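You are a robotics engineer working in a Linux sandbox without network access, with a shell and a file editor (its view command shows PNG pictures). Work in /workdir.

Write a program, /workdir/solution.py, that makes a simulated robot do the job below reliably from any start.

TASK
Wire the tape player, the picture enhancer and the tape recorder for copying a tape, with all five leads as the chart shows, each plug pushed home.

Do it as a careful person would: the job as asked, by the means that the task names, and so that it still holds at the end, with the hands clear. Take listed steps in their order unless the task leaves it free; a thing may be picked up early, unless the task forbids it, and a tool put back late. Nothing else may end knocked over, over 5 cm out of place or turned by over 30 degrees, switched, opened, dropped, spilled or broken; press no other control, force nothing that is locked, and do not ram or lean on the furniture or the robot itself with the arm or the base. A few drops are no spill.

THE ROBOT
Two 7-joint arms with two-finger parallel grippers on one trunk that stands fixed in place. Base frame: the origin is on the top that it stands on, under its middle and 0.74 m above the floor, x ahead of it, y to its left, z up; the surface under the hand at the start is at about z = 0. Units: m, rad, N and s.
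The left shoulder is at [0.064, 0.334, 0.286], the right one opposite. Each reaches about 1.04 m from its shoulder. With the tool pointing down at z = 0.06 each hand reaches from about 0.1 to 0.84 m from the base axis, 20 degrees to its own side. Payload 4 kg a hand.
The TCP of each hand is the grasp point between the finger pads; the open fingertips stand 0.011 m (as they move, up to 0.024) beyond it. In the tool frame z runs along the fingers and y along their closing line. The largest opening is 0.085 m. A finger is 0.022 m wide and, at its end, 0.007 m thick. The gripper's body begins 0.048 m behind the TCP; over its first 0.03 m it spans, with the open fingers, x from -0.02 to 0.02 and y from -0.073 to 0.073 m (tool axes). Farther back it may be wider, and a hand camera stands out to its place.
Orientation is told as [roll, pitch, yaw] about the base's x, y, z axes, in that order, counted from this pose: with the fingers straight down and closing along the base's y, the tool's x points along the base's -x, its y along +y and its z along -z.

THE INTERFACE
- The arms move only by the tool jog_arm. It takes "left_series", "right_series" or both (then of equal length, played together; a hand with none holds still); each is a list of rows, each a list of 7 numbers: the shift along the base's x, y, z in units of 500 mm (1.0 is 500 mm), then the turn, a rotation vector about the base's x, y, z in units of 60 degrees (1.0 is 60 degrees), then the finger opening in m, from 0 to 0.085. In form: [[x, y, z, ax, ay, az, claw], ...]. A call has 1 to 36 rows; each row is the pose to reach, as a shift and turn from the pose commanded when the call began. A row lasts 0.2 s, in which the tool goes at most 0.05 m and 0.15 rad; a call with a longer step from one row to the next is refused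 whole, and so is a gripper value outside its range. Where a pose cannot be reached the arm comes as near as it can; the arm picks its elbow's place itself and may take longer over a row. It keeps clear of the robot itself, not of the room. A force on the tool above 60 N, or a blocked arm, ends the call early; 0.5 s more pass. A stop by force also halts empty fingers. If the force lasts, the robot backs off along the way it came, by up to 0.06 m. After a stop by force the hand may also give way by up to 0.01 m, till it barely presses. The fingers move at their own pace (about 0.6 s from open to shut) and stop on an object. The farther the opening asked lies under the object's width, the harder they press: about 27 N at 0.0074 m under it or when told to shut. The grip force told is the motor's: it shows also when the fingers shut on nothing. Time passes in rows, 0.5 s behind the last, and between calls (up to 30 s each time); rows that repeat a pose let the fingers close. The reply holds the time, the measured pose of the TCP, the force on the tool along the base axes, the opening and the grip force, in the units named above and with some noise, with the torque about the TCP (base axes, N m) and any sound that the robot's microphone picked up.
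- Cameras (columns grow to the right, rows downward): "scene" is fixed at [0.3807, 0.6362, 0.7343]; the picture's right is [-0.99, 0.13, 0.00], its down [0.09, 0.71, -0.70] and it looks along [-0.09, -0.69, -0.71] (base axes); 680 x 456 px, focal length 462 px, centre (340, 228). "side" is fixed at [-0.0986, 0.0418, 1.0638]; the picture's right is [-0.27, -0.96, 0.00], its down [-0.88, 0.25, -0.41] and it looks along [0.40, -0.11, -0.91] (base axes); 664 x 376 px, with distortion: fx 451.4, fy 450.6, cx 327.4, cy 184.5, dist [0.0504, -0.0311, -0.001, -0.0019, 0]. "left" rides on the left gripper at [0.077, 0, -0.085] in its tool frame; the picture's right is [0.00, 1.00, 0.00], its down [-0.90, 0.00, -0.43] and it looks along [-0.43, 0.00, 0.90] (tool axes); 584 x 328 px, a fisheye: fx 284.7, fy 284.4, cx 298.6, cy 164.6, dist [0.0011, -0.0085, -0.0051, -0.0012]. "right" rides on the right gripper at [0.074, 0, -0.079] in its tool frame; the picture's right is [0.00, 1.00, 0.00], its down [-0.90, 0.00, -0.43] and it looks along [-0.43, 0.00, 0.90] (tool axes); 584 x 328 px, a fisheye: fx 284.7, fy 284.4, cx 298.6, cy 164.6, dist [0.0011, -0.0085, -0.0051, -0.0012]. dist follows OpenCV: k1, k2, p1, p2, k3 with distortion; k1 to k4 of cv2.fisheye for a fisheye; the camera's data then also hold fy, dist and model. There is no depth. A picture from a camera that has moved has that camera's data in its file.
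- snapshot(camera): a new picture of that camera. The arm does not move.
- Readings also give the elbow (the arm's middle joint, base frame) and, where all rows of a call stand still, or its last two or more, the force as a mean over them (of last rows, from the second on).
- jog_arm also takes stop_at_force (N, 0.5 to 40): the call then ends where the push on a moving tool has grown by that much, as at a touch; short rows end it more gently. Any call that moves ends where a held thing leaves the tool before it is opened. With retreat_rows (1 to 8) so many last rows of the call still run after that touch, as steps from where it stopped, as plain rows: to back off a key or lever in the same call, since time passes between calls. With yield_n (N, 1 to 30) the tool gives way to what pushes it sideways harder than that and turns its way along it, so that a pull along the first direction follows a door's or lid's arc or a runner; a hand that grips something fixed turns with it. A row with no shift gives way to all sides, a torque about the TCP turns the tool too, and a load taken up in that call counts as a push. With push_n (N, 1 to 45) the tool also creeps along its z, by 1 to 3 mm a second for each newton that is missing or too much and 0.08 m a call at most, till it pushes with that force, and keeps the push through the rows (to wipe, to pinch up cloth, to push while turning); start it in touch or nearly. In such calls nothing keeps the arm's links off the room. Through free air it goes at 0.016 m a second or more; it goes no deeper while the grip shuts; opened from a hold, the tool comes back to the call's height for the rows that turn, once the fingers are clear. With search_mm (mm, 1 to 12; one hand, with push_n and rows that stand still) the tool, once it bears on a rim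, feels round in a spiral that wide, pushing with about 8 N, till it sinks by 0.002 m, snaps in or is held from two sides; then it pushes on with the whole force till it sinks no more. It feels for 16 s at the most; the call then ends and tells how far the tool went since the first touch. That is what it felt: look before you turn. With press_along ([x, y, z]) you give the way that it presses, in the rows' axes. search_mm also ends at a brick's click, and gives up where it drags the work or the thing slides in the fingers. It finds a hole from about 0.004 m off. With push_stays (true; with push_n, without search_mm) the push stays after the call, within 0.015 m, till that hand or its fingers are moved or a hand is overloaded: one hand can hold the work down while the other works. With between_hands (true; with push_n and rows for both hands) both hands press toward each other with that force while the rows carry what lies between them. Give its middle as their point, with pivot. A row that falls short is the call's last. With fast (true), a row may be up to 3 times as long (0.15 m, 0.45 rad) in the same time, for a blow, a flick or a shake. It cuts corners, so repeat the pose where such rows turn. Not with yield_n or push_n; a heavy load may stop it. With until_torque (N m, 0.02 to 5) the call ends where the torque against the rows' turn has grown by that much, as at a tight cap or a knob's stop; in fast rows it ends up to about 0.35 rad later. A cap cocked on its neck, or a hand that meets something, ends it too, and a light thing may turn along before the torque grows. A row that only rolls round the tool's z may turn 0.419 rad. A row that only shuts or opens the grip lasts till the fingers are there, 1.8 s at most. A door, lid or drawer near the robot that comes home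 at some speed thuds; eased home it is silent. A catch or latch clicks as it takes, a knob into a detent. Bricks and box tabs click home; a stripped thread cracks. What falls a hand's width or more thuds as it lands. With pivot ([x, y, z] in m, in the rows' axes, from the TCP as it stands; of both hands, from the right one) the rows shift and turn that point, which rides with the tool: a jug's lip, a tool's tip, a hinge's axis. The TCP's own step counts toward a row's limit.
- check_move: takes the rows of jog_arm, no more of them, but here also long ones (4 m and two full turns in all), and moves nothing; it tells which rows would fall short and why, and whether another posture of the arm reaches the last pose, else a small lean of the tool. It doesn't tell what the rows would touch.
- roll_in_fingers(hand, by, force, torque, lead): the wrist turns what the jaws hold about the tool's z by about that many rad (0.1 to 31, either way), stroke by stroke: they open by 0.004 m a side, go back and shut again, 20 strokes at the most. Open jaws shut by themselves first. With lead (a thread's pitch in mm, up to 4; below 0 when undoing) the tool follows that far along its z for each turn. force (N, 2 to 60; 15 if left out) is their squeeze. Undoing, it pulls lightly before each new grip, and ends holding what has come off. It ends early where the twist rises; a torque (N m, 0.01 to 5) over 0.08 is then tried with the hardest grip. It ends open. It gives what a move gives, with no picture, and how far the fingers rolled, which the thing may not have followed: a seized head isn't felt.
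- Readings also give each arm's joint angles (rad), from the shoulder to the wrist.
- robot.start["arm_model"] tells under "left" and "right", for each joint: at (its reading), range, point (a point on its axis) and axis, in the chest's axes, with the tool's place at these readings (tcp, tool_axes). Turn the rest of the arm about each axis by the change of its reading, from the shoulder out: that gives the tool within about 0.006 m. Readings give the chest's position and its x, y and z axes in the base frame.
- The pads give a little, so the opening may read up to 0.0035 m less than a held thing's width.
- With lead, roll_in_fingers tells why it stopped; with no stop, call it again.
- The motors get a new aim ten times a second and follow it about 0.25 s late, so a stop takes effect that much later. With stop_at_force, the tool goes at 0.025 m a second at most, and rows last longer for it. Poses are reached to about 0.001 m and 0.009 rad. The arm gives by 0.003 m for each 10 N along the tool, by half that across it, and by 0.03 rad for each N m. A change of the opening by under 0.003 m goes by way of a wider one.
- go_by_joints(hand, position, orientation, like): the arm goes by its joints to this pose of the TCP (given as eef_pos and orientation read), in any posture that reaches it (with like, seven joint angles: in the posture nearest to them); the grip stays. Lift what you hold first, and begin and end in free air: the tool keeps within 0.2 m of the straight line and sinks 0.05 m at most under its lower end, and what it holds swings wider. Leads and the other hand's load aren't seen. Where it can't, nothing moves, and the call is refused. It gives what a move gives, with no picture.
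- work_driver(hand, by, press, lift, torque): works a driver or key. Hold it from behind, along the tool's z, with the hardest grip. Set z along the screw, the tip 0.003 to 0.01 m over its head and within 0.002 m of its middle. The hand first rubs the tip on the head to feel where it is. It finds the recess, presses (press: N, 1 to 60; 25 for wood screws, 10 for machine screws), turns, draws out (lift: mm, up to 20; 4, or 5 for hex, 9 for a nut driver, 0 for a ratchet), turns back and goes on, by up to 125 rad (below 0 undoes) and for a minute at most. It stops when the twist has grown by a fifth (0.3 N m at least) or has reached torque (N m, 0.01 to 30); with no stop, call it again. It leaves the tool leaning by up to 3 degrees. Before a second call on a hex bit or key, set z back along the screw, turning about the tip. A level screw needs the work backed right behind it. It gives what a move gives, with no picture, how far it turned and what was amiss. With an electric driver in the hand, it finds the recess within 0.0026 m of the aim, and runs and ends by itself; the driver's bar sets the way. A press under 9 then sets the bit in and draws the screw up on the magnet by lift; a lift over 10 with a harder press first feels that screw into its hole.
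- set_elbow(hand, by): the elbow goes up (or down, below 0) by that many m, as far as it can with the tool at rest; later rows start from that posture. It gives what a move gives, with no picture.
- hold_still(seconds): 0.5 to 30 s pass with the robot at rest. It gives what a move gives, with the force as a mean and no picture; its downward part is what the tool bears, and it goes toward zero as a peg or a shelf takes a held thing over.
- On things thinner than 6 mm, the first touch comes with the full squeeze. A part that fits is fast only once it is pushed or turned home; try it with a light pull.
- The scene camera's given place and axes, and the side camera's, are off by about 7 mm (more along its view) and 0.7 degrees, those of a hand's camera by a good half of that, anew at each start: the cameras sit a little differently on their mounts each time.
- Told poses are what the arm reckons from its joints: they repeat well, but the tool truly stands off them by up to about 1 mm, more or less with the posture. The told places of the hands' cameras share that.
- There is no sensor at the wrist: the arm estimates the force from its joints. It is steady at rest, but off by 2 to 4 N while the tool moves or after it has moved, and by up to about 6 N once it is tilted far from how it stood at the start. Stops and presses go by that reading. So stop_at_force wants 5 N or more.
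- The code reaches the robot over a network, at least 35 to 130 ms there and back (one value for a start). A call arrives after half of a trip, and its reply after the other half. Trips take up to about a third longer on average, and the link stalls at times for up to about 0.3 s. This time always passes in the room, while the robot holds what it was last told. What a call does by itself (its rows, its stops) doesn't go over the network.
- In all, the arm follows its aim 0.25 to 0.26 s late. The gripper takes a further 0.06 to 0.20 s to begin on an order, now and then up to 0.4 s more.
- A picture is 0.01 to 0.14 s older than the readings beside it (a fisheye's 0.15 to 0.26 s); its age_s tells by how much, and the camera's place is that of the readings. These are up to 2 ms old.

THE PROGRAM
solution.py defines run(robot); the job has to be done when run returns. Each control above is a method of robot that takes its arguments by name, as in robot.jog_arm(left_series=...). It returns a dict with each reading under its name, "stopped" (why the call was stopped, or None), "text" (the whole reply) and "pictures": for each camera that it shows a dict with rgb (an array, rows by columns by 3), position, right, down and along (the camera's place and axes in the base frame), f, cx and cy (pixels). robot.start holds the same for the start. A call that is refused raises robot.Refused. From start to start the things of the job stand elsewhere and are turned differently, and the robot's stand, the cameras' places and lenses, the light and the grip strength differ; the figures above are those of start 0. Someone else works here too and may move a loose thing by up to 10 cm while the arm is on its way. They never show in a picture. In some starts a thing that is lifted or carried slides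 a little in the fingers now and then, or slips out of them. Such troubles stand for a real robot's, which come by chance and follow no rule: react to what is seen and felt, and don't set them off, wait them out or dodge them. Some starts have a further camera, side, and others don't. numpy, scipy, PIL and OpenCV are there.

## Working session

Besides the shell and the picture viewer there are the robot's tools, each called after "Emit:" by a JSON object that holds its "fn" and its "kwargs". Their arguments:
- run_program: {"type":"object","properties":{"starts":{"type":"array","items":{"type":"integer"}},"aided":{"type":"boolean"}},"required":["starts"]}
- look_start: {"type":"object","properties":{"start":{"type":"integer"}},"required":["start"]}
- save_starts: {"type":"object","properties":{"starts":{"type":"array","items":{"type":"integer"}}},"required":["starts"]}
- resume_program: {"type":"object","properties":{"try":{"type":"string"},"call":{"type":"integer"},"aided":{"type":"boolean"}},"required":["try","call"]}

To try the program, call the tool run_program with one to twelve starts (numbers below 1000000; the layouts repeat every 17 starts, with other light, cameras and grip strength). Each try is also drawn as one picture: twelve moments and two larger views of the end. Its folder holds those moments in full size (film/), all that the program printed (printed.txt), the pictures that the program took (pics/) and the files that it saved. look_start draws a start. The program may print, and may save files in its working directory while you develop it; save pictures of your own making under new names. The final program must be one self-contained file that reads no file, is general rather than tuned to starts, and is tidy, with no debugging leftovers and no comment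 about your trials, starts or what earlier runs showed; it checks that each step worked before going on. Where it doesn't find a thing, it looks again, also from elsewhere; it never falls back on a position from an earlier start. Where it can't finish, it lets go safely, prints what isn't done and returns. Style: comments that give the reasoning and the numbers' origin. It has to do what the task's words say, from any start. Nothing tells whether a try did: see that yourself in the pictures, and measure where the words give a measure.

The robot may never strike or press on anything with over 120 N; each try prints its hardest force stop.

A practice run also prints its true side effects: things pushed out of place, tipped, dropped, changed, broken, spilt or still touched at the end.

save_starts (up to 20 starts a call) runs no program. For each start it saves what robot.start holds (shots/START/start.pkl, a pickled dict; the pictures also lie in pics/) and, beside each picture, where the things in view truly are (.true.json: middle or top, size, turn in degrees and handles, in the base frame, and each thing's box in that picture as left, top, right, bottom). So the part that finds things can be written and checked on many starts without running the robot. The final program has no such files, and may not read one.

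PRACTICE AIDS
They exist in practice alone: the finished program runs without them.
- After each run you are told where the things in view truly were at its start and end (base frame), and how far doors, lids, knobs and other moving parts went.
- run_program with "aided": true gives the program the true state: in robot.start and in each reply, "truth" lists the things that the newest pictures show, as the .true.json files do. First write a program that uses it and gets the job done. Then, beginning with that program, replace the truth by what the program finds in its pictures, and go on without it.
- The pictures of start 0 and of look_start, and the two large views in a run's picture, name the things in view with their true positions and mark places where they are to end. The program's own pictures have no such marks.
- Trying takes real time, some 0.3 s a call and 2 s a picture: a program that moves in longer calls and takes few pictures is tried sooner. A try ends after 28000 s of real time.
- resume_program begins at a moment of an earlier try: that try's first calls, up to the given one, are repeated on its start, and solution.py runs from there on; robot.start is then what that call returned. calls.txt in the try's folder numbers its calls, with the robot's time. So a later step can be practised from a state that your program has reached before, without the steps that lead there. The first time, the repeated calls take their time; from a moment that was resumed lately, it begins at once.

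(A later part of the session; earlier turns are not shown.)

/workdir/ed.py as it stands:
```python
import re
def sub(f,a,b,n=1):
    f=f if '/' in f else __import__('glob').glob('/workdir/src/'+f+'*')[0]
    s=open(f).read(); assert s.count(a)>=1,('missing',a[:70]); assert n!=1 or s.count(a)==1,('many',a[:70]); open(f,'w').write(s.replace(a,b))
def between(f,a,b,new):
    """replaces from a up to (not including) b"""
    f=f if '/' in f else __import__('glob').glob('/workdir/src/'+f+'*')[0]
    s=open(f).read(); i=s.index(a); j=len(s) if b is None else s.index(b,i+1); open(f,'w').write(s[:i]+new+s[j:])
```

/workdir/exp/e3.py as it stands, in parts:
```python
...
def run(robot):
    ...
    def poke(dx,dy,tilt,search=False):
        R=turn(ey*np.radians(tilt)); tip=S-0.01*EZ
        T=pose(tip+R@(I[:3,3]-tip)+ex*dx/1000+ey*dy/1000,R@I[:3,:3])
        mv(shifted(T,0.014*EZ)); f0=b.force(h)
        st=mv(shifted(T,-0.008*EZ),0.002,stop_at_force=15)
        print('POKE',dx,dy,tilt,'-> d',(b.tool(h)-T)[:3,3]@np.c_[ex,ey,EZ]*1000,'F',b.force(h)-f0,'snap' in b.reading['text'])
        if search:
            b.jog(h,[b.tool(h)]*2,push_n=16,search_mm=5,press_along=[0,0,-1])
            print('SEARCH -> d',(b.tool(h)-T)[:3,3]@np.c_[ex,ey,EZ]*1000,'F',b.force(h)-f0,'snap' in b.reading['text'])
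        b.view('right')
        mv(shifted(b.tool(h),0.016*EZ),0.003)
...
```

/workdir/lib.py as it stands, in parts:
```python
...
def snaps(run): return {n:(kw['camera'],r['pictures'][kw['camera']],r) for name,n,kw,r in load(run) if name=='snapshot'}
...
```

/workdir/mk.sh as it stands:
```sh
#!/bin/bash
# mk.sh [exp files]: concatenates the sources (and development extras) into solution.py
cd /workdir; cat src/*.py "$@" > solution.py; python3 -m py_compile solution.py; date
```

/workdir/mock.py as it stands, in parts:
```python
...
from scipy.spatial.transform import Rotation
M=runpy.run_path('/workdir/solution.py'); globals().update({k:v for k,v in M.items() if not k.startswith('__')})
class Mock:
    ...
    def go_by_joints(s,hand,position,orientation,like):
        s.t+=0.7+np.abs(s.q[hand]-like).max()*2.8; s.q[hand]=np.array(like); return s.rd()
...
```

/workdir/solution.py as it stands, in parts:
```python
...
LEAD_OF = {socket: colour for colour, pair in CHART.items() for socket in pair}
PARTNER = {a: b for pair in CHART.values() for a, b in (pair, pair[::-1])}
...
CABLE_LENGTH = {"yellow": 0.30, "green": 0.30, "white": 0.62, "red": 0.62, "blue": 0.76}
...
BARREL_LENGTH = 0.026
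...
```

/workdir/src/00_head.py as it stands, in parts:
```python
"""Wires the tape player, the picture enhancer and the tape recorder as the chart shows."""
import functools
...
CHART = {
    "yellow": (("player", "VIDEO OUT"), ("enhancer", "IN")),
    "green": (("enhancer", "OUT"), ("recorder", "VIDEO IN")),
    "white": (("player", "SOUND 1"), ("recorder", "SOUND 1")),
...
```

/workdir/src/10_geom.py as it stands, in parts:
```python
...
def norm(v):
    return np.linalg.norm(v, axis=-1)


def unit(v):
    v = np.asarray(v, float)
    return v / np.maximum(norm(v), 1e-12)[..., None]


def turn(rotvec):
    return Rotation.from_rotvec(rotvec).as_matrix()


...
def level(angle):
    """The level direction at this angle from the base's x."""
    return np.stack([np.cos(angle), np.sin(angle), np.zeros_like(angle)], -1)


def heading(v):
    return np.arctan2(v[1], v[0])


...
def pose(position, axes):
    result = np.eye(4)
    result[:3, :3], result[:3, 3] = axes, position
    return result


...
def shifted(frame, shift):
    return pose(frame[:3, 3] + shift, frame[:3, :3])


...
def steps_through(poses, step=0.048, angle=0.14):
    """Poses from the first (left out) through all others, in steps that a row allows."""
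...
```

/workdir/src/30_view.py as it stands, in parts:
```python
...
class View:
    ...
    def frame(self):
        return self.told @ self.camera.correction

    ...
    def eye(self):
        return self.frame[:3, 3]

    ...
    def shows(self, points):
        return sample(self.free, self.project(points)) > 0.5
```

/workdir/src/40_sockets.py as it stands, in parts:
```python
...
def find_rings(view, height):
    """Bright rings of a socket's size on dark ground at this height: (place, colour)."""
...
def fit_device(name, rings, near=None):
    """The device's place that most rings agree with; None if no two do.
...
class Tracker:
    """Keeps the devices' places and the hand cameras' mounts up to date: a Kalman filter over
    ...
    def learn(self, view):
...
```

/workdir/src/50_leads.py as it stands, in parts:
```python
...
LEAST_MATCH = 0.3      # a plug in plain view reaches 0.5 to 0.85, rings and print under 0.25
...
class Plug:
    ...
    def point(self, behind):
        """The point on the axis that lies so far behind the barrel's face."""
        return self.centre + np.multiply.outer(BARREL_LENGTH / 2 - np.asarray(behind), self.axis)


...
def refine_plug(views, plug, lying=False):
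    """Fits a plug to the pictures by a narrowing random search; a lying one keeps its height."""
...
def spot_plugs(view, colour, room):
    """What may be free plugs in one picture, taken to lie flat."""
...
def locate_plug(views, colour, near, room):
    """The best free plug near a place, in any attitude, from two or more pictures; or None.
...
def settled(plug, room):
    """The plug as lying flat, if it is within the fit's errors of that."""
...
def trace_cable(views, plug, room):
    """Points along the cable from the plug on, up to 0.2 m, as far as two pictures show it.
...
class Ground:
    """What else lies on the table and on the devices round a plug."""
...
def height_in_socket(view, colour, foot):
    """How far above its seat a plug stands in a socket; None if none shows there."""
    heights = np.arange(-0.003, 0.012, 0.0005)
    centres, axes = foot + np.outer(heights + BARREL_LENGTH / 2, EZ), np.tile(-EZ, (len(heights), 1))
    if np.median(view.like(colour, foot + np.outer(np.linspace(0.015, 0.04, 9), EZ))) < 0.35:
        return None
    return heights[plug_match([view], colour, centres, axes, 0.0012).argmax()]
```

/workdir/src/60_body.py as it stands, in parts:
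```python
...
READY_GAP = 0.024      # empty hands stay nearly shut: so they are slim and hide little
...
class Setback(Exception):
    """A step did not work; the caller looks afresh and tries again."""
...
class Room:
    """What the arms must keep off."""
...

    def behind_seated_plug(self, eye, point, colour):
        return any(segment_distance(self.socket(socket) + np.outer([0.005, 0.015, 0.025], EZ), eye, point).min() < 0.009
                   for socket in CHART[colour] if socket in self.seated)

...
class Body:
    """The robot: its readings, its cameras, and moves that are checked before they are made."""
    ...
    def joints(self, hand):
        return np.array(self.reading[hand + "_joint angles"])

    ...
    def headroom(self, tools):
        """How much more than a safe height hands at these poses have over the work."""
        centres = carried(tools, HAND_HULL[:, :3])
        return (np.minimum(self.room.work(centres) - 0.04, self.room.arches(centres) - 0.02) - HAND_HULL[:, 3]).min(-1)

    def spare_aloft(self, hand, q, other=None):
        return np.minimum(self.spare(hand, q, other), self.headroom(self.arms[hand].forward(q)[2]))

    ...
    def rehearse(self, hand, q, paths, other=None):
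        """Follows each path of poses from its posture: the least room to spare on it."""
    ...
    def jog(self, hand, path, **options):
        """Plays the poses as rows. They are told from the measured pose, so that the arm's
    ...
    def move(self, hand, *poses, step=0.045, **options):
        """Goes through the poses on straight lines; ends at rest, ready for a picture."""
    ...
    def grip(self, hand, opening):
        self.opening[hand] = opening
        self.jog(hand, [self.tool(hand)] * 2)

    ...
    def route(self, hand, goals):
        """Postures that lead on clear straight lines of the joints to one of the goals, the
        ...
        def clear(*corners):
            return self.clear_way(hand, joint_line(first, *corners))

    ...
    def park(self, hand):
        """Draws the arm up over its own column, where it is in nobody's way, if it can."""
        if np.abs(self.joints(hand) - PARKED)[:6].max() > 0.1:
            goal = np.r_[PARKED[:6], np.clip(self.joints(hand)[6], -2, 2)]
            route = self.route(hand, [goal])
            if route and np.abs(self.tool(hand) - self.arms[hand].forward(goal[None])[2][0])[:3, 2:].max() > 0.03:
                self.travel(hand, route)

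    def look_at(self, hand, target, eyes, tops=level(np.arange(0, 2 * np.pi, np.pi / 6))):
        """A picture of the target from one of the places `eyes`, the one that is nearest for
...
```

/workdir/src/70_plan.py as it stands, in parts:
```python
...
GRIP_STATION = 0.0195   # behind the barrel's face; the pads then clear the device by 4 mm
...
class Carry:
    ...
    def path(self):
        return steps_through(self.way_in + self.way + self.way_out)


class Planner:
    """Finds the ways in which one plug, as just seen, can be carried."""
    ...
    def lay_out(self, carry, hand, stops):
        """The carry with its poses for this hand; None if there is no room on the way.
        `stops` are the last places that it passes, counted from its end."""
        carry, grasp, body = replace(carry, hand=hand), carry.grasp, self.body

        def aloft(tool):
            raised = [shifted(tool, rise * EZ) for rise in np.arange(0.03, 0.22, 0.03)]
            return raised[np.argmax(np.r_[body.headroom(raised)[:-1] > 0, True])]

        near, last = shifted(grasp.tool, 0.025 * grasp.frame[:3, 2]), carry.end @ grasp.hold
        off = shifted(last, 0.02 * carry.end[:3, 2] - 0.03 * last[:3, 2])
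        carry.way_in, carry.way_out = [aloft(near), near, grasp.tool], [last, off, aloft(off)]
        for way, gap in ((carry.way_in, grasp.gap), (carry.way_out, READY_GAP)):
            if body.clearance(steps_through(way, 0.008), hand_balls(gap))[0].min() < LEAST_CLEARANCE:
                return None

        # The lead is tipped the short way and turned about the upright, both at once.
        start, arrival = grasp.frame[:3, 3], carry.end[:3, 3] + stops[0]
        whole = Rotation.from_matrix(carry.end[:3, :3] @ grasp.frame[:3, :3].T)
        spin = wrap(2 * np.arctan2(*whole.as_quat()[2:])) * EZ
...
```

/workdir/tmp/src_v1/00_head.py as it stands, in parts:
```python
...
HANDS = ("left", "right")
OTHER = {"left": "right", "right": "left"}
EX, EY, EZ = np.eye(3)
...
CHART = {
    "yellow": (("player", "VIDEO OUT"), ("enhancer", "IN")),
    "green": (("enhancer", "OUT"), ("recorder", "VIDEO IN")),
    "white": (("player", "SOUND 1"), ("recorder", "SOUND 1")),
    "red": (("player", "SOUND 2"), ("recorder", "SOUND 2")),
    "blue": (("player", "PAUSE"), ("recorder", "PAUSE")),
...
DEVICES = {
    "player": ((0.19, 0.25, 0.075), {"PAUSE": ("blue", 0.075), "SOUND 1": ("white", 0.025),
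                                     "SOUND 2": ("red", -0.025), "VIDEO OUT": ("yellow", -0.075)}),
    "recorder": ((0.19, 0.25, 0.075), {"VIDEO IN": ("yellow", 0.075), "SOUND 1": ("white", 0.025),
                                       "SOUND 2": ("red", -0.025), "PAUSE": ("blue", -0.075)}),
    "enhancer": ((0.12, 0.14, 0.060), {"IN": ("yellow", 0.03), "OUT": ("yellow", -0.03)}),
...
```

```bash
cd /workdir && cat > src/80_job.py <<'E'


# ---------------------------------------------------------------------------------------------
# The job
# ---------------------------------------------------------------------------------------------

# From the middle of the row outward: so no finished lead hangs over a socket that is still
# empty, and the hand, which ends up on the outer side, meets no standing plug.
ORDER = [("player", "VIDEO OUT"), ("enhancer", "IN"), ("recorder", "VIDEO IN"), ("enhancer", "OUT"),
         ("player", "SOUND 2"), ("recorder", "SOUND 1"), ("player", "SOUND 1"), ("recorder", "SOUND 2"),
         ("player", "PAUSE"), ("recorder", "PAUSE")]
MOST_TRIES = 10        # for each socket


class Job:
    def __init__(self, robot):
        self.body, self.room = Body(robot), None
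        self.sighted = {colour: [] for colour in CHART}   # free plugs, roughly, as last seen
        self.tries = dict.fromkeys(ORDER, 0)

    # Looking

    def find_devices(self):
        body, views = self.body, list(self.body.first_views)
        for hand in HANDS:
            body.grip(hand, READY_GAP)
        for pan in (0.3, -0.6, 0.3, None):
            devices = {name: fit_device(name, [ring for view in views for ring in find_rings(view, size[2])])
                       for name, (size, _) in DEVICES.items()}
            if all(devices.values()):
                break
            if pan is None:
                raise Setback("not all three devices were found")
            for hand in HANDS:   # back and up from where they start, the hands meet nothing
                tool = body.tool(hand)
                goal = pose(tool[:3, 3] + [-0.035, 0, 0.02], turn(pan * EX) @ tool[:3, :3])
                body.jog(hand, steps_through([tool, goal, goal]))
                views.append(body.view(hand))
        self.room = body.room = Room(devices, [arm.points[0] * [1, 1, 0] for arm in body.arms.values()])
        body.tracker = Tracker(body.cameras, devices)
        for view in views:
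            body.tracker.learn(view)

    def note_plugs(self, view, colours):
        for colour in colours:
            for plug in spot_plugs(view, colour, self.room):
                same = [p for p in self.sighted[colour] if norm(p.centre - plug.centre) < 0.03]
                self.forget(plug, 0.03)
                self.sighted[colour].append(max(same + [plug], key=lambda p: p.match))

    def forget(self, plug, within):
        self.sighted[plug.colour] = [p for p in self.sighted[plug.colour] if norm(p.centre - plug.centre) > within]

    def survey(self, ahead, aside, colours):
        """Looks down on a part of the table, counted from the middle of the enhancer."""
        target = self.room.devices["enhancer"].frame[:3, 3] + [ahead, aside, 0]
        eyes = [np.array([x, target[1] - share * aside, z]) for share in (0, 0.2) for z in (0.38, 0.44)
                for x in np.clip(target[0] + np.array([-0.04, 0.04]), 0.22, 0.4)]
        view = self.body.look_at("left" if aside > 0 else "right", target, eyes, (EX, -EX))
        if view:
            self.note_plugs(view, colours)

    def close_views(self, guess):
        """Two pictures from either side of the plug: a cable shows its height only across it."""
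        along, target = level(heading(guess.axis)), guess.point(0.03)
        hands = HANDS if target[1] + 0.15 * along[1] > 0 else HANDS[::-1]
        views, sides = [], (-20, 20)
        for _ in range(2):
            spares = (sides[0] + 12, sides[1] - 12, sides[0] - 15, sides[1] + 15)
            for distances, hand, angles in itertools.product(((0.2, 0.25), (0.31, 0.37)), hands, (sides, spares)):
                view = None
                for distance in distances:
                    eyes = [target + distance * unit(turn(angle * along) @ EZ + slant * along)
                            for angle in np.radians(angles) for slant in (-0.3, 0, 0.3)]
                    view = view or self.body.look_at(hand, target, [e for e in eyes if self.room.in_sight(e, guess.centre)])
                if view:
                    views.append(view)
                    sight = view.eye - target
                    sides = np.degrees(np.arctan2(sight @ np.cross(along, EZ), sight[2])) + np.array([-40, 40])
                    break
        return views

    def find_plug(self, socket):
        """A free plug of the socket's lead, measured from close by, with the pictures. If both
        are free it takes the one at the socket's end of the lead."""
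        colour, here, there = LEAD_OF[socket], self.room.socket(socket), self.room.socket(PARTNER[socket])
        side = np.sign(here[1] - there[1])
        parts = [(ahead, aside * side) for ahead, aside in (
            (-0.17, 0.2), (-0.17, -0.2), (-0.1, 0.42), (-0.1, -0.42), (0, 0.12), (0, -0.12),
            (-0.3, 0.1), (-0.3, 0.5), (-0.3, -0.5), (0.03, 0.4), (0.03, -0.4))]
        for _ in range(30):
            guess = max(self.sighted[colour], default=None, key=lambda p: min(p.match, 0.5) + side * (
                0.03 * p.axis[1] + 0.3 * np.clip(p.centre[1] - (here[1] + there[1]) / 2, -0.3, 0.3)))
            if guess is None or (guess.match < LEAST_MATCH and len(parts) > 7):
                if not parts:
                    break
                self.survey(*parts.pop(0), [colour])
                continue
            self.forget(guess, 0.05)
            views = self.close_views(guess)
            plug = locate_plug(views, colour, guess.centre, self.room) if len(views) == 2 else None
            if plug:
                self.forget(plug, 0.05)
                self.sighted[colour].append(plug)
                if norm(plug.centre - guess.centre) < 0.06 and abs(plug.axis @ unit(views[0].eye - views[1].eye)) < 0.7:
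                    return settled(plug, self.room), views
        raise Setback(f"no free {colour} plug was found")

    def is_home(self, view, socket):
        height = height_in_socket(view, LEAD_OF[socket], self.room.socket(socket))
        return height is not None and height < 0.002

    def review(self):
        """Looks at every plug that was seated; one that is no longer home is to do again."""
        self.body.sounds.clear()
        for name, device in self.room.devices.items():
            doubtful = [socket for socket in self.room.seated if socket[0] == name]
            for swing in (0, 0.5, -0.5):
                if not doubtful:
                    break
                target = np.mean([self.room.socket(socket) for socket in doubtful], 0) + 0.015 * EZ
                eyes = [target + distance * unit(rise * EZ - level(device.place[2] + swing + more))
                        for distance in (0.2, 0.24) for rise in (0.7, 1.1) for more in (-0.2, 0, 0.2)]
                hand = "left" if target[1] > 0 else "right"
                view = self.body.look_at(hand, target, eyes) or self.body.look_at(OTHER[hand], target, eyes)
                doubtful = [socket for socket in doubtful if not (view and self.is_home(view, socket))]
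            for socket in doubtful:
                self.unseat(socket)

    def unseat(self, socket):
        del self.room.seated[socket]
        colour = LEAD_OF[socket]
        self.sighted[colour].append(Plug(colour, self.room.socket(socket) + 0.015 * EZ, -EZ, 1.0))

    # Handling

    def get_ready(self, carry):
        """Brings the hand aloft over the lead, in a posture that lasts through the carry."""
        body, hand = self.body, carry.hand

        def hindered():
            return body.rehearse(hand, body.joints(hand)[None], [carry.path])[0] < -0.003

        if body.rehearse(hand, carry.posture[None], [carry.path])[0] < 0.003:
            body.park(OTHER[hand])
        body.reach(hand, carry.posture)
        if hindered():
            body.park(OTHER[hand])
        if hindered():
            body.go_by_joints(hand, body.route(hand, [carry.posture]))
        if hindered():
            raise Setback(f"the {hand} arm has no room for the carry")

    def take(self, carry, plug):
        body, hand, grasp = self.body, carry.hand, carry.grasp
        body.opening[hand] = grasp.gap
        body.move(hand, *carry.way_in[:2], step=0.025)
        view = body.view(hand)
        if view.shows(plug.point([0, 0.02])).all():
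            again = refine_plug([view], plug, lying=True)
            if again.match < 0.5 * LEAST_MATCH or norm(again.centre - plug.centre) > 0.005:
                raise Setback("the plug is not where it was measured")
        # A cable is so thin that the fingertips have to graze what it lies on.
        goal = shifted(grasp.tool, -0.001 * (grasp.station > BARREL_LENGTH) * grasp.frame[:3, 2])
        body.move(hand, goal, step=0.004, stop_at_force=9)
        if norm((body.tool(hand) - goal)[:3, 3]) > 0.0035:
            raise Setback("the fingers came down on something")
        body.grip(hand, 0.0)
        self.check_hold(carry)

    def check_hold(self, carry):
        gap = self.body.gap(carry.hand)
        least = 0.0112 if carry.grasp.station < BARREL_LENGTH else 0.0008   # the pads give a little
        if not least < gap < carry.grasp.width + 0.002:
            raise Setback(f"the fingers, {1000 * gap:.1f} mm apart, do not hold the lead as they should")

    def push_home(self, carry, socket):
        """Pushes the held plug in until it snaps."""
        body, hand = self.body, carry.hand
        body.view(hand)   # the rings, from close by, set the socket's place right
        shift = self.room.socket(socket) + GRIP_STATION * EZ - carry.end[:3, 3]
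        if norm(shift) > 0.01:
            raise Setback("the device has moved")
        over, home = shifted(carry.way[-1], shift), shifted(carry.way_out[0], shift)
        body.move(hand, over)
        heard = len(body.sounds)
        body.move(hand, shifted(home, -0.008 * EZ), step=0.002, stop_at_force=15)
        for options in ({"push_n": 16, "search_mm": 5}, {"push_n": 24}):
            if "snap" not in body.sounds[heard:]:
                body.jog(hand, [body.tool(hand)] * 2, press_along=[0, 0, -1], **options)
        if "snap" not in body.sounds[heard:]:
            raise Setback("the plug did not snap in")

    def carry_out(self, carry, plug, socket=None):
        """Makes the carry: into the socket, or else onto its resting place. After a mishap it
        lays the lead back where it was."""
        body, hand = self.body, carry.hand
        self.get_ready(carry)
        gone = []
        try:
            self.take(carry, plug)
            for part in (carry.way[:1], carry.way[1:-1], carry.way[-1:]):
                gone += part
                body.move(hand, *part, step=0.025)
                self.check_hold(carry)
            if socket:
                self.push_home(carry, socket)
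            else:
                body.move(hand, carry.way_out[0], step=0.004, stop_at_force=7)
        except Setback:
            self.lay_back(carry, gone)
            raise
        if socket:
            self.room.seated[socket] = -carry.end[:3, 2]
        body.grip(hand, READY_GAP)
        body.move(hand, carry.way_out[1], step=0.015)
        view = body.view(hand) if socket else None
        body.move(hand, carry.way_out[2])
        if socket and not self.is_home(view, socket):
            self.unseat(socket)
            raise Setback("the plug does not stand home")

    def lay_back(self, carry, gone):
        body, hand = self.body, carry.hand
        if gone and body.gap(hand) > 0.0008:
            reached = np.argmin([np.abs(tool - body.tool(hand)).max() for tool in gone])
            body.jog(hand, steps_through([body.tool(hand), *gone[reached::-1], carry.way_in[1]], 0.02))
            body.jog(hand, steps_through([body.tool(hand), carry.grasp.tool], 0.004), stop_at_force=7)
        body.grip(hand, max(READY_GAP, carry.grasp.gap))
        body.jog(hand, steps_through([body.tool(hand), body.aloft(body.tool(hand))], 0.02))

    def advance(self, socket):
        """Seats a plug in the socket, or moves it to where that can be done next time."""
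        plug, views = self.find_plug(socket)
        tries = self.tries[socket]
        planner = Planner(self.body, plug, trace_cable(views, plug, self.room), Ground(views, plug, self.room),
                          0.3 * max(0, tries - 2))
        seating = planner.seating(socket)
        shifting = planner.shifting(socket) if seating is None or tries % 4 == 0 else None
        carry = shifting or seating
        if carry is None:
            raise Setback(f"no way to take the {plug.colour} plug where it lies")
        self.carry_out(carry, plug, None if shifting else socket)
        self.forget(plug, 0.05)
        # The plug at the other end is drawn along once the cable is taut.
        end = carry.end[:3, 3]
        reach = CABLE_LENGTH[plug.colour] - (0 if shifting else 0.12)
        for other in self.sighted[plug.colour]:
            pull = (end - other.centre) * [1, 1, 0]
            other.centre = other.centre + unit(pull) * max(0, norm(pull) - reach)
        if shifting:
            axis = carry.end[:3, 0]
            self.sighted[plug.colour].append(Plug(plug.colour, end + (carry.grasp.station - 0.013) * axis, axis, 1.0))

    def work(self):
        self.find_devices()
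        for aside in (-0.36, -0.15, 0.36, 0.15):
            self.survey(-0.17, aside, CHART)
        reviewed = True
        while True:
            left = [s for s in ORDER if s not in self.room.seated and self.tries[s] < MOST_TRIES]
            if not left and reviewed:
                return
            try:
                reviewed = not left or "pop" in self.body.sounds
                if reviewed:
                    self.review()
                else:
                    # A socket that gives trouble waits, as other moves may free its lead.
                    socket = min(left, key=lambda s: ORDER.index(s) + 0.4 * self.tries[s])
                    self.tries[socket] += 1
                    self.advance(socket)
            except Setback as setback:
                print(f"Setback: {setback}.")


def run(robot):
    job = Job(robot)
    try:
        job.work()
        for hand in HANDS:
            job.body.park(hand)
    except Setback as setback:
        print(f"Stopped: {setback}.")
    undone = [socket for socket in ORDER if job.room is None or socket not in job.room.seated]
    for device, label in undone:
        print(f"Not done: the {LEAD_OF[device, label]} lead is not in the {device}'s {label}.")
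    if not undone:
        print("All ten plugs are home.")
E
cat > tmp/e.py <<'E'
import sys; sys.path.insert(0,'/workdir')
from ed import *
between('70','''
        def aloft(tool):''','''        near, last =''','')
sub('70','[aloft(near), near, grasp.tool], [last, off, aloft(off)]','[body.aloft(near), near, grasp.tool], [last, off, body.aloft(off)]')
sub('60','''    def spare_aloft(''','''    def aloft(self, tool):
        """The pose straight above this one that has a safe height."""
        raised = [shifted(tool, rise * EZ) for rise in np.arange(0.03, 0.22, 0.03)]
        return raised[np.argmax(np.r_[self.headroom(raised)[:-1] > 0, True])]

    def spare_aloft(''')
sub('60','''    def behind_seated_plug(''','''    def in_sight(self, eye, point):
        """Whether a plug at the point shows whole from the eye."""
        return self.work(point + np.outer(np.linspace(0.15, 1, 30), eye - point)).min() > 0.008

    def behind_seated_plug(''')
E
python3 tmp/e.py
cat > exp/dev.py <<'E'


# ======================= development harness (not part of the program) =======================
import pickle, time, traceback, builtins
np.set_printoptions(precision=4,suppress=True,linewidth=170)
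LOG=None; SPY=None
def print(*a):
    builtins.print(*a,file=LOG,flush=True)
class Spy:
    def __init__(s,robot):
        s.r=robot; s.Refused=robot.Refused; s.start=dict(robot.start); s.n=0; s.last=s.start; s.f=open('log.pkl','wb'); s.verbose=False; s.tag=''; s.truth=[]; s.t0=time.time()
        pickle.dump(('start',0,{},s.start),s.f)
    def note(s,kind,**kw): pickle.dump(('note',s.n,kind,kw),s.f); s.f.flush()
    def __getattr__(s,name):
        def call(**kw):
            if time.time()-s.t0>LIMIT: raise TimeoutError()
            r=getattr(s.r,name)(**kw); s.n+=1
            if name=='snapshot':
                r['tag']=s.tag; s.truth=r.get('truth',[]); r['seated']=dict(s.job.room.seated) if s.job.room else {}
            elif name!='check_move':
                s.last=r
                h=kw.get('hand') or ('left' if 'left_series' in kw else 'right')
                extra=[l for l in r['text'].split('\n') if not any(k in l for k in ('chest','allow a turn','time:','left_','right_','so far'))]
                print('   ' if extra else '      ','#%d %.1f'%(s.n,r['time']),s.tag,name[:3],h,r[h+'_eef_pos'],'F',r.get(h+'_mean force',r[h+'_wrist_force']),'gap',r[h+'_finger_gap'],*extra)
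            pickle.dump((name,s.n,kw,r if name=='snapshot' else {k:v for k,v in r.items() if k!='pictures'}),s.f); s.f.flush()
            return r
        return call
def desc(c): return 'none' if c is None else '%s roll %d lean %d skew %d rev %d st %.3f side %d to %s cost %.2f'%(c.hand,round(np.degrees(c.grasp.kind[1])),round(np.degrees(c.grasp.kind[2])),round(np.degrees(c.grasp.kind[3])),c.grasp.kind[4],c.grasp.station,round(np.degrees(heading(c.end[:3,2]+c.end[:3,0]))),c.end[:3,3].round(3),c.cost)
def hook(cls,name,before=None,after=None):
    old=getattr(cls,name)
    def new(self,*a,**k):
        tag=SPY.tag; SPY.tag=name
        try:
            if before: before(self,*a,**k)
            r=old(self,*a,**k)
            if after: after(self,r,*a,**k)
            return r
        finally: SPY.tag=tag
    setattr(cls,name,new)
def found(job,r,socket):
    p=r[0]; T=[t for t in SPY.truth if t['name']==p.colour+' plug']; t=min(T,key=lambda t:norm(t['centre']-p.centre),default=None)
    print(' PLUG #%d'%SPY.n,p.centre,'head %d tilt %d match %.2f'%(np.degrees(heading(p.axis)),np.degrees(np.arcsin(p.axis[2])),p.match),*(['err',((p.centre-t['centre'])*1000).round(1),'yaw',t['yaw'],'tilt',t.get('tilt')] if t else []))
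    SPY.note('plug',socket=socket,plug=vars(p),seated=dict(job.room.seated),tries=job.tries[socket])
for n in ('survey','close_views','review','get_ready','take','push_home','lay_back'): hook(Job,n)
hook(Job,'close_views',lambda j,g:(print('  guess #%d'%SPY.n,g.colour,g.centre,'head %d match %.2f'%(np.degrees(heading(g.axis)),g.match)),SPY.note('guess',plug=dict(vars(g)))))
hook(Job,'find_plug',None,found)
hook(Job,'advance',lambda j,s:print('== #%d t%.0f'%(SPY.n,SPY.last['time']),LEAD_OF[s],s,j.tries[s]))
hook(Job,'carry_out',lambda j,c,p,s=None:print(' SEAT' if s else ' SHIFT',desc(c)))
hook(Job,'is_home',lambda j,v,s:print('  home #%d'%SPY.n,s,height_in_socket(v,LEAD_OF[s],j.room.socket(s))))
hook(Job,'work',lambda j:setattr(SPY,'job',j))
real_run=run
def run(robot):
    global LOG,SPY
    LOG=open('log.txt','w'); SPY=Spy(robot)
    try: real_run(SPY)
    except Exception: print(traceback.format_exc()); builtins.print(traceback.format_exc()[-200:])
    builtins.print('seated',len(SPY.job.room.seated),'tries',list(SPY.job.tries.values()),'wall %.0f'%(time.time()-SPY.t0))
E
echo "LIMIT=500" > exp/lim.py; ./mk.sh exp/dev.py exp/lim.py; time timeout 100 python3 mock.py 12; head -50 tmp/log.txt
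```

```text
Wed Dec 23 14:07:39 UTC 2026
    #1 1.0 work jog left [0.4342, 0.1505, 0.3222] F [0.0, 0.0, 0.0] gap 0.024 
    #2 2.0 work jog right [0.3965, -0.2338, 0.3613] F [0.0, 0.0, 0.0] gap 0.024 
    #3 3.2 survey jog right [0.3365, -0.3017, 0.3378] F [0.0, 0.0, 0.0] gap 0.024 
    #4 4.0 survey jog right [0.3365, -0.3017, 0.3378] F [0.0, 0.0, 0.0] gap 0.024 
    #6 5.4 survey jog right [0.3369, -0.1467, 0.3356] F [0.0, 0.0, 0.0] gap 0.024 
    #7 6.2 survey jog right [0.3369, -0.1467, 0.3356] F [0.0, 0.0, 0.0] gap 0.024 
    #9 7.6 survey jog left [0.3898, 0.3082, 0.2783] F [0.0, 0.0, 0.0] gap 0.024 
    #10 8.4 survey jog left [0.3898, 0.3082, 0.2783] F [0.0, 0.0, 0.0] gap 0.024 
    #12 9.8 survey jog left [0.3895, 0.151, 0.2766] F [0.0, 0.0, 0.0] gap 0.024 
    #13 10.6 survey jog left [0.3895, 0.151, 0.2766] F [0.0, 0.0, 0.0] gap 0.024 
== #14 t11 yellow ('player', 'VIDEO OUT') 1
  guess #14 yellow [0.3534 0.393  0.0065] head 93 match 0.55
    #15 13.6 close_views jog left [0.3892, 0.4248, 0.1001] F [0.0, 0.0, 0.0] gap 0.024 
    #16 14.4 close_views jog left [0.3892, 0.4248, 0.1001] F [0.0, 0.0, 0.0] gap 0.024 
    #18 16.0 close_views jog left [0.4024, 0.4231, 0.095] F [0.0, 0.0, 0.0] gap 0.024 
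    #19 16.8 close_views jog left [0.4024, 0.4231, 0.095] F [0.0, 0.0, 0.0] gap 0.024 
 PLUG #20 [0.3536 0.3922 0.0143] head 94 tilt 53 match 0.54 err [ 0.6 -4.8  7.3] yaw 7.0 tilt 90
 SHIFT left roll 30 lean -50 skew 0 rev 1 st 0.007 side 90 to [0.354 0.466 0.011] cost -0.07
    #21 18.0 get_ready jog left [0.3748, 0.3758, 0.1069] F [0.0, 0.0, 0.0] gap 0.024 
    #22 19.6 take jog left [0.3747, 0.3758, 0.0469] F [0.0, 0.0, 0.0] gap 0.023 
    #24 21.8 take jog left [0.3608, 0.3921, 0.0341] F [0.0, 0.0, 0.0] gap 0.023 
    #25 22.8 take jog left [0.3608, 0.3921, 0.0341] F [0.0, 0.0, 0.0] gap 0.011 
    #26 23.8 lay_back jog left [0.3608, 0.3921, 0.0341] F [0.0, 0.0, 0.0] gap 0.024 
    #27 25.0 lay_back jog left [0.3608, 0.3921, 0.0941] F [0.0, 0.0, 0.0] gap 0.024 
Setback: the fingers, 11.0 mm apart, do not hold the lead as they should.
== #27 t25 yellow ('player', 'VIDEO OUT') 2
  guess #27 yellow [0.3536 0.3922 0.0077] head 94 match 0.54
    #28 25.8 close_views jog left [0.3722, 0.395, 0.103] F [0.0, 0.0, 0.0] gap 0.024 
    #29 26.6 close_views jog left [0.3722, 0.395, 0.103] F [0.0, 0.0, 0.0] gap 0.024 
    #31 28.2 close_views jog left [0.3876, 0.4163, 0.0943] F [0.0, 0.0, 0.0] gap 0.024 
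    #32 29.0 close_views jog left [0.3876, 0.4163, 0.0943] F [0.0, 0.0, 0.0] gap 0.024 
 PLUG #33 [0.3535 0.393  0.0077] head 94 tilt 5 match 0.55 err [ 0.5 -4.   0.7] yaw 7.0 tilt 90
 SEAT left roll 0 lean 58 skew -12 rev 0 st 0.019 side 75 to [0.466 0.141 0.094] cost 0.67
    #34 31.6 get_ready jog right [0.3513, -0.3285, 0.5438] F [0.0, 0.0, 0.0] gap 0.024 
    #35 35.4 get_ready go_ right [0.3513, -0.3285, 0.5438] F [0.0, 0.0, 0.0] gap 0.024 
    #36 38.6 get_ready jog left [0.333, 0.3997, 0.1683] F [0.0, 0.0, 0.0] gap 0.024 
    #37 41.6 get_ready jog left [0.3527, 0.3717, 0.1367] F [0.0, 0.0, 0.0] gap 0.024 
    #38 43.4 take jog left [0.3527, 0.3716, 0.0467] F [0.0, 0.0, 0.0] gap 0.028 
    #40 45.6 take jog left [0.3525, 0.3739, 0.0219] F [0.0, 0.0, 0.0] gap 0.028 
    #41 46.6 take jog left [0.3525, 0.3739, 0.0219] F [0.0, 0.0, 0.0] gap 0.011 
    #42 47.6 lay_back jog left [0.3525, 0.3739, 0.0219] F [0.0, 0.0, 0.0] gap 0.028 
    #43 49.4 lay_back jog left [0.3525, 0.3739, 0.1419] F [0.0, 0.0, 0.0] gap 0.028 
Setback: the fingers, 11.0 mm apart, do not hold the lead as they should.
== #43 t49 yellow ('player', 'VIDEO OUT') 3
  guess #43 yellow [0.3535 0.393  0.0073] head 94 match 0.55
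    #44 51.6 close_views jog left [0.3483, 0.3057, 0.0913] F [0.0, 0.0, 0.0] gap 0.028 
    #45 52.4 close_views jog left [0.3483, 0.3057, 0.0913] F [0.0, 0.0, 0.0] gap 0.028 
    #47 55.2 close_views jog left [0.3555, 0.3445, 0.1675] F [0.0, 0.0, 0.0] gap 0.028 
    #48 58.0 close_views jog left [0.3825, 0.3927, 0.112] F [0.0, 0.0, 0.0] gap 0.028 
    #49 60.5 close_views go_ left [0.3825, 0.3927, 0.112] F [0.0, 0.0, 0.0] gap 0.028 
real	1m40.008s
user	1m39.681s
sys	0m0.782s
```

Emit:
{"fn": "run_program", "kwargs": {"starts": [0,1,4,7,10,12], "aided": true}}

```text
start 0: the program ran to its end; ended at 351 s after 203 calls; force stops 0; side effects: none; picture: runs/008_start0/film.png
truly, at the start (base frame, m): yellow lead middle [0.275, 0.15, 0.002]; yellow plug middle [0.28, 0.322, 0.007], turned 2.0 degrees; yellow plug middle [0.271, -0.022, 0.007], turned 3.0 degrees; green lead middle [0.323, -0.346, 0.002]; green plug middle [0.272, -0.182, 0.007], turned -168.0 degrees; green plug middle [0.374, -0.51, 0.007], turned 22.0 degrees; white lead middle [0.183, -0.064, 0.002]; white plug middle [0.169, 0.261, 0.006], turned -179.0 degrees; white plug middle [0.196, -0.389, 0.006], turned -7.0 degrees; red lead middle [0.197, -0.066, 0.003]; red plug middle [0.224, 0.264, 0.007], turned 58.0 degrees; red plug middle [0.165, -0.395, 0.007], turned -7.0 degrees; blue lead middle [0.15, -0.168, 0.003]; blue plug middle [0.09, 0.23, 0.006], turned 8.0 degrees; blue plug middle [0.204, -0.567, 0.006], turned -173.0 degrees; wiring chart middle [0.578, -0.094, 0.186], turned -88.0 degrees
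truly, at the end (base frame, m): yellow lead middle [0.335, -0.029, 0.167]; yellow plug middle [0.36, 0.034, 0.089], turned -121.0 degrees; yellow plug middle [0.357, -0.083, 0.074], turned 121.0 degrees; green lead middle [0.221, -0.532, 0.005]; green plug middle [0.239, -0.378, 0.007], turned 15.0 degrees; green plug middle [0.1, -0.632, 0.007], turned 107.0 degrees; white lead middle [0.191, -0.078, 0.002]; white plug middle [0.168, 0.253, 0.007], turned 116.0 degrees; white plug middle [0.22, -0.408, 0.007], turned -2.0 degrees; red lead middle [0.198, -0.066, 0.003]; red plug middle [0.224, 0.264, 0.007], turned 123.0 degrees; red plug middle [0.165, -0.396, 0.007], turned -5.0 degrees; blue lead middle [0.149, -0.168, 0.003]; blue plug middle [0.091, 0.23, 0.007], turned 13.0 degrees; blue plug middle [0.205, -0.567, 0.007], turned -177.0 degrees; tape player middle [0.409, 0.112, 0.038], turned -87.0 degrees
^^^^^^^^^^^^^^^^^^^^^^^^^^^^^^^^^^^^^^^^^
  File "solution.py", line 1721, in call
    if time.time()-s.t0>LIMIT: raise TimeoutError()
                               ^^^^^^^^^^^^^^^^^^^^
TimeoutError

seated 2 tries [1, 1, 6, 3, 1, 0, 0, 0, 0, 0] wall 501

start 1: the program ran to its end; ended at 315 s after 185 calls; force stops 0; side effects: dub green lead a is still touched; picture: runs/008_start1/film.png
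truly, at the start (base frame, m): yellow lead middle [0.269, 0.042, 0.002]; yellow plug middle [0.292, 0.213, 0.007], turned 167.0 degrees; yellow plug middle [0.246, -0.128, 0.007], turned -6.0 degrees; green lead middle [0.293, -0.271, 0.002]; green plug middle [0.301, -0.099, 0.007], turned 3.0 degrees; green plug middle [0.285, -0.442, 0.007], turned 1.0 degrees; white lead middle [0.297, 0.014, 0.002]; white plug middle [0.333, 0.343, 0.006], turned 174.0 degrees; white plug middle [0.252, -0.315, 0.006], turned -7.0 degrees; red lead middle [0.212, -0.041, 0.002]; red plug middle [0.24, 0.29, 0.007], turned 0.0 degrees; red plug middle [0.153, -0.365, 0.007], turned -20.0 degrees; blue lead middle [0.237, -0.061, 0.002]; blue plug middle [0.288, 0.34, 0.007], turned 5.0 degrees; blue plug middle [0.186, -0.461, 0.006], turned -10.0 degrees; tape recorder middle [0.462, -0.285, 0.038], turned -90.0 degrees
truly, at the end (base frame, m): yellow lead middle [0.364, 0.02, 0.145]; yellow plug middle [0.413, 0.078, 0.09], turned -98.0 degrees; yellow plug middle [0.396, -0.037, 0.074], turned -121.0 degrees; green lead middle [0.384, -0.157, 0.169]; green plug middle [0.397, -0.097, 0.074], turned 136.0 degrees; green plug middle [0.408, -0.21, 0.089], turned -54.0 degrees; white lead middle [0.297, 0.014, 0.002]; white plug middle [0.332, 0.344, 0.007], turned 67.0 degrees; white plug middle [0.251, -0.314, 0.007], turned -4.0 degrees; red lead middle [0.212, -0.041, 0.002]; red plug middle [0.24, 0.29, 0.007], turned 0.0 degrees; red plug middle [0.153, -0.365, 0.007], turned -20.0 degrees; blue lead middle [0.238, -0.061, 0.002]; blue plug middle [0.289, 0.337, 0.007], turned 7.0 degrees; blue plug middle [0.186, -0.461, 0.007], turned -7.0 degrees; picture enhancer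 middle [0.414, -0.066, 0.03], turned -88.0 degrees
^^^^^^^^^^^^^^^^^^^^^^^^^^^^^^^^^^^^^^^^^
  File "solution.py", line 1721, in call
    if time.time()-s.t0>LIMIT: raise TimeoutError()
                               ^^^^^^^^^^^^^^^^^^^^
TimeoutError

seated 4 tries [5, 1, 1, 1, 0, 0, 0, 0, 0, 0] wall 509

start 4: the program ran to its end; ended at 306 s after 179 calls; force stops 0; side effects: dub yellow lead b is still touched; picture: runs/008_start4/film.png
truly, at the start (base frame, m): yellow lead middle [0.375, 0.257, 0.002]; yellow plug middle [0.374, 0.428, 0.007], turned 4.0 degrees; yellow plug middle [0.376, 0.085, 0.007], turned 5.0 degrees; green lead middle [0.338, -0.253, 0.002]; green plug middle [0.354, -0.082, 0.007], turned 1.0 degrees; green plug middle [0.322, -0.423, 0.007], turned 1.0 degrees; white lead middle [0.308, 0.075, 0.003]; white plug middle [0.311, 0.404, 0.006], turned 2.0 degrees; white plug middle [0.232, -0.242, 0.007], turned 152.0 degrees; red lead middle [0.313, -0.016, 0.003]; red plug middle [0.295, 0.312, 0.006], turned 5.0 degrees; red plug middle [0.352, -0.342, 0.007], turned -151.0 degrees; blue lead middle [0.235, 0.015, 0.002]; blue plug middle [0.211, 0.418, 0.007], turned 12.0 degrees; blue plug middle [0.259, -0.389, 0.006], turned 5.0 degrees; tape recorder middle [0.525, -0.235, 0.038], turned -89.0 degrees
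truly, at the end (base frame, m): yellow lead middle [0.469, 0.177, 0.097]; yellow plug middle [0.491, 0.166, 0.084], turned 154.0 degrees; yellow plug middle [0.451, 0.157, 0.093], turned -90.0 degrees; green lead middle [0.338, -0.253, 0.002]; green plug middle [0.354, -0.082, 0.007], turned 1.0 degrees; green plug middle [0.322, -0.423, 0.007], turned 1.0 degrees; white lead middle [0.308, 0.075, 0.003]; white plug middle [0.311, 0.404, 0.006], turned 2.0 degrees; white plug middle [0.232, -0.242, 0.007], turned 152.0 degrees; red lead middle [0.313, -0.016, 0.003]; red plug middle [0.295, 0.312, 0.006], turned 5.0 degrees; red plug middle [0.352, -0.342, 0.007], turned -151.0 degrees; blue lead middle [0.235, 0.015, 0.002]; blue plug middle [0.211, 0.418, 0.007], turned 12.0 degrees; blue plug middle [0.259, -0.389, 0.006], turned 5.0 degrees; tape player middle [0.499, 0.231, 0.038], turned -88.0 degrees
^^^^^^^^^^^^^^^^^^^^^^^^^^^^^^^^^^^^^^^^^
  File "solution.py", line 1721, in call
    if time.time()-s.t0>LIMIT: raise TimeoutError()
                               ^^^^^^^^^^^^^^^^^^^^
TimeoutError

seated 0 tries [5, 2, 0, 0, 0, 0, 0, 0, 0, 0] wall 532

start 7: the program ran to its end; ended at 323 s after 190 calls; force stops 0; side effects: dub green lead b is still touched; picture: runs/008_start7/film.png
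truly, at the start (base frame, m): yellow lead middle [0.334, 0.213, 0.007]; yellow plug middle [0.368, 0.381, 0.006], turned -13.0 degrees; yellow plug middle [0.287, 0.048, 0.006], turned 162.0 degrees; green lead middle [0.382, -0.22, 0.002]; green plug middle [0.353, -0.051, 0.007], turned 15.0 degrees; green plug middle [0.41, -0.389, 0.007], turned 14.0 degrees; white lead middle [0.319, 0.029, 0.003]; white plug middle [0.305, 0.358, 0.006], turned -3.0 degrees; white plug middle [0.311, -0.298, 0.006], turned 169.0 degrees; red lead middle [0.315, -0.066, 0.002]; red plug middle [0.38, 0.257, 0.007], turned -13.0 degrees; red plug middle [0.279, -0.395, 0.007], turned 1.0 degrees; blue lead middle [0.218, 0.127, 0.002]; blue plug middle [0.19, 0.53, 0.007], turned 12.0 degrees; blue plug middle [0.246, -0.276, 0.006], turned 5.0 degrees; tape recorder middle [0.494, -0.186, 0.038], turned -88.0 degrees
truly, at the end (base frame, m): yellow lead middle [0.425, 0.153, 0.097]; yellow plug middle [0.448, 0.183, 0.09], turned -81.0 degrees; yellow plug middle [0.437, 0.066, 0.076], turned 139.0 degrees; green lead middle [0.333, -0.232, 0.012]; green plug middle [0.355, -0.063, 0.007], turned 170.0 degrees; green plug middle [0.315, -0.401, 0.041], turned 49.0 degrees; white lead middle [0.319, 0.029, 0.003]; white plug middle [0.305, 0.358, 0.007], turned -3.0 degrees; white plug middle [0.312, -0.298, 0.007], turned -4.0 degrees; red lead middle [0.315, -0.066, 0.002]; red plug middle [0.38, 0.257, 0.007], turned -8.0 degrees; red plug middle [0.279, -0.395, 0.007], turned 0.0 degrees; blue lead middle [0.218, 0.127, 0.002]; blue plug middle [0.19, 0.53, 0.007], turned 15.0 degrees; blue plug middle [0.246, -0.276, 0.007], turned 7.0 degrees; tape recorder middle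 [0.494, -0.186, 0.038], turned -88.0 degrees
^^^^^^^^^^^^^^^^^^^^^^^^^^^^^^^^^^^^^^^^^
  File "solution.py", line 1721, in call
    if time.time()-s.t0>LIMIT: raise TimeoutError()
                               ^^^^^^^^^^^^^^^^^^^^
TimeoutError

seated 2 tries [5, 1, 2, 0, 0, 0, 0, 0, 0, 0] wall 500

start 10: the program ran to its end; ended at 289 s after 166 calls; force stops 0; side effects: dub yellow lead b is still touched; picture: runs/008_start10/film.png
truly, at the start (base frame, m): yellow lead middle [0.37, 0.25, 0.002]; yellow plug middle [0.37, 0.422, 0.007], turned 3.0 degrees; yellow plug middle [0.37, 0.078, 0.007], turned 4.0 degrees; green lead middle [0.361, -0.157, 0.002]; green plug middle [0.342, 0.014, 0.007], turned 18.0 degrees; green plug middle [0.375, -0.328, 0.007], turned 7.0 degrees; white lead middle [0.339, 0.124, 0.002]; white plug middle [0.285, 0.451, 0.007], turned -172.0 degrees; white plug middle [0.397, -0.203, 0.007], turned 8.0 degrees; red lead middle [0.247, 0.029, 0.002]; red plug middle [0.193, 0.356, 0.007], turned 12.0 degrees; red plug middle [0.3, -0.299, 0.007], turned 17.0 degrees; blue lead middle [0.309, -0.078, 0.002]; blue plug middle [0.295, 0.326, 0.007], turned 10.0 degrees; blue plug middle [0.323, -0.481, 0.006], turned 3.0 degrees; tape player middle [0.508, 0.268, 0.038], turned -98.0 degrees
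truly, at the end (base frame, m): yellow lead middle [0.449, 0.101, 0.076]; yellow plug middle [0.542, 0.19, 0.081], turned -78.0 degrees; yellow plug middle [0.463, 0.081, 0.094], turned 49.0 degrees; green lead middle [0.361, -0.157, 0.002]; green plug middle [0.342, 0.014, 0.007], turned 18.0 degrees; green plug middle [0.375, -0.328, 0.007], turned 7.0 degrees; white lead middle [0.339, 0.124, 0.002]; white plug middle [0.285, 0.451, 0.007], turned 37.0 degrees; white plug middle [0.397, -0.203, 0.007], turned 10.0 degrees; red lead middle [0.247, 0.029, 0.002]; red plug middle [0.193, 0.356, 0.007], turned 12.0 degrees; red plug middle [0.3, -0.299, 0.007], turned 17.0 degrees; blue lead middle [0.309, -0.078, 0.002]; blue plug middle [0.295, 0.326, 0.007], turned 10.0 degrees; blue plug middle [0.323, -0.481, 0.006], turned 3.0 degrees; picture enhancer middle [0.475, 0.038, 0.03], turned -92.0 degrees
^^^^^^^^^^^^^^^^^^^^^^^^^^^^^^^^^^^^^^^^^
  File "solution.py", line 1721, in call
    if time.time()-s.t0>LIMIT: raise TimeoutError()
                               ^^^^^^^^^^^^^^^^^^^^
TimeoutError

seated 0 tries [5, 3, 0, 0, 0, 0, 0, 0, 0, 0] wall 502

start 12: the program ran to its end; ended at 338 s after 201 calls; force stops 0; side effects: dub green lead b is still touched; picture: runs/008_start12/film.png
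truly, at the start (base frame, m): yellow lead middle [0.363, 0.226, 0.002]; yellow plug middle [0.353, 0.397, 0.007], turned 7.0 degrees; yellow plug middle [0.373, 0.054, 0.007], turned 8.0 degrees; green lead middle [0.388, -0.181, 0.002]; green plug middle [0.393, -0.009, 0.007], turned 3.0 degrees; green plug middle [0.382, -0.352, 0.007], turned 2.0 degrees; white lead middle [0.318, 0.107, 0.002]; white plug middle [0.312, 0.438, 0.007], turned 8.0 degrees; white plug middle [0.325, -0.225, 0.006], turned 2.0 degrees; red lead middle [0.221, 0.012, 0.003]; red plug middle [0.258, 0.341, 0.006], turned -4.0 degrees; red plug middle [0.192, -0.317, 0.006], turned 177.0 degrees; blue lead middle [0.2, -0.066, 0.002]; blue plug middle [0.136, 0.328, 0.007], turned 12.0 degrees; blue plug middle [0.225, -0.457, 0.006], turned -14.0 degrees; tape player middle [0.518, 0.22, 0.038], turned -90.0 degrees
truly, at the end (base frame, m): yellow lead middle [0.425, 0.066, 0.143]; yellow plug middle [0.465, 0.144, 0.09], turned -151.0 degrees; yellow plug middle [0.462, 0.036, 0.074], turned 129.0 degrees; green lead middle [0.324, -0.088, 0.097]; green plug middle [0.387, -0.021, 0.007], turned -67.0 degrees; green plug middle [0.371, -0.15, 0.111], turned -77.0 degrees; white lead middle [0.318, 0.107, 0.002]; white plug middle [0.312, 0.438, 0.007], turned 9.0 degrees; white plug middle [0.325, -0.225, 0.007], turned 4.0 degrees; red lead middle [0.221, 0.012, 0.003]; red plug middle [0.258, 0.341, 0.006], turned -4.0 degrees; red plug middle [0.192, -0.317, 0.006], turned 177.0 degrees; blue lead middle [0.2, -0.066, 0.002]; blue plug middle [0.136, 0.328, 0.007], turned 12.0 degrees; blue plug middle [0.225, -0.457, 0.006], turned -14.0 degrees; tape recorder middle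 [0.509, -0.233, 0.038], turned -94.0 degrees
^^^^^^^^^^^^^^^^^^^^^^^^^^^^^^^^^^^^^^^^^
  File "solution.py", line 1721, in call
    if time.time()-s.t0>LIMIT: raise TimeoutError()
                               ^^^^^^^^^^^^^^^^^^^^
TimeoutError

seated 1 tries [6, 1, 2, 0, 0, 0, 0, 0, 0, 0] wall 502
```

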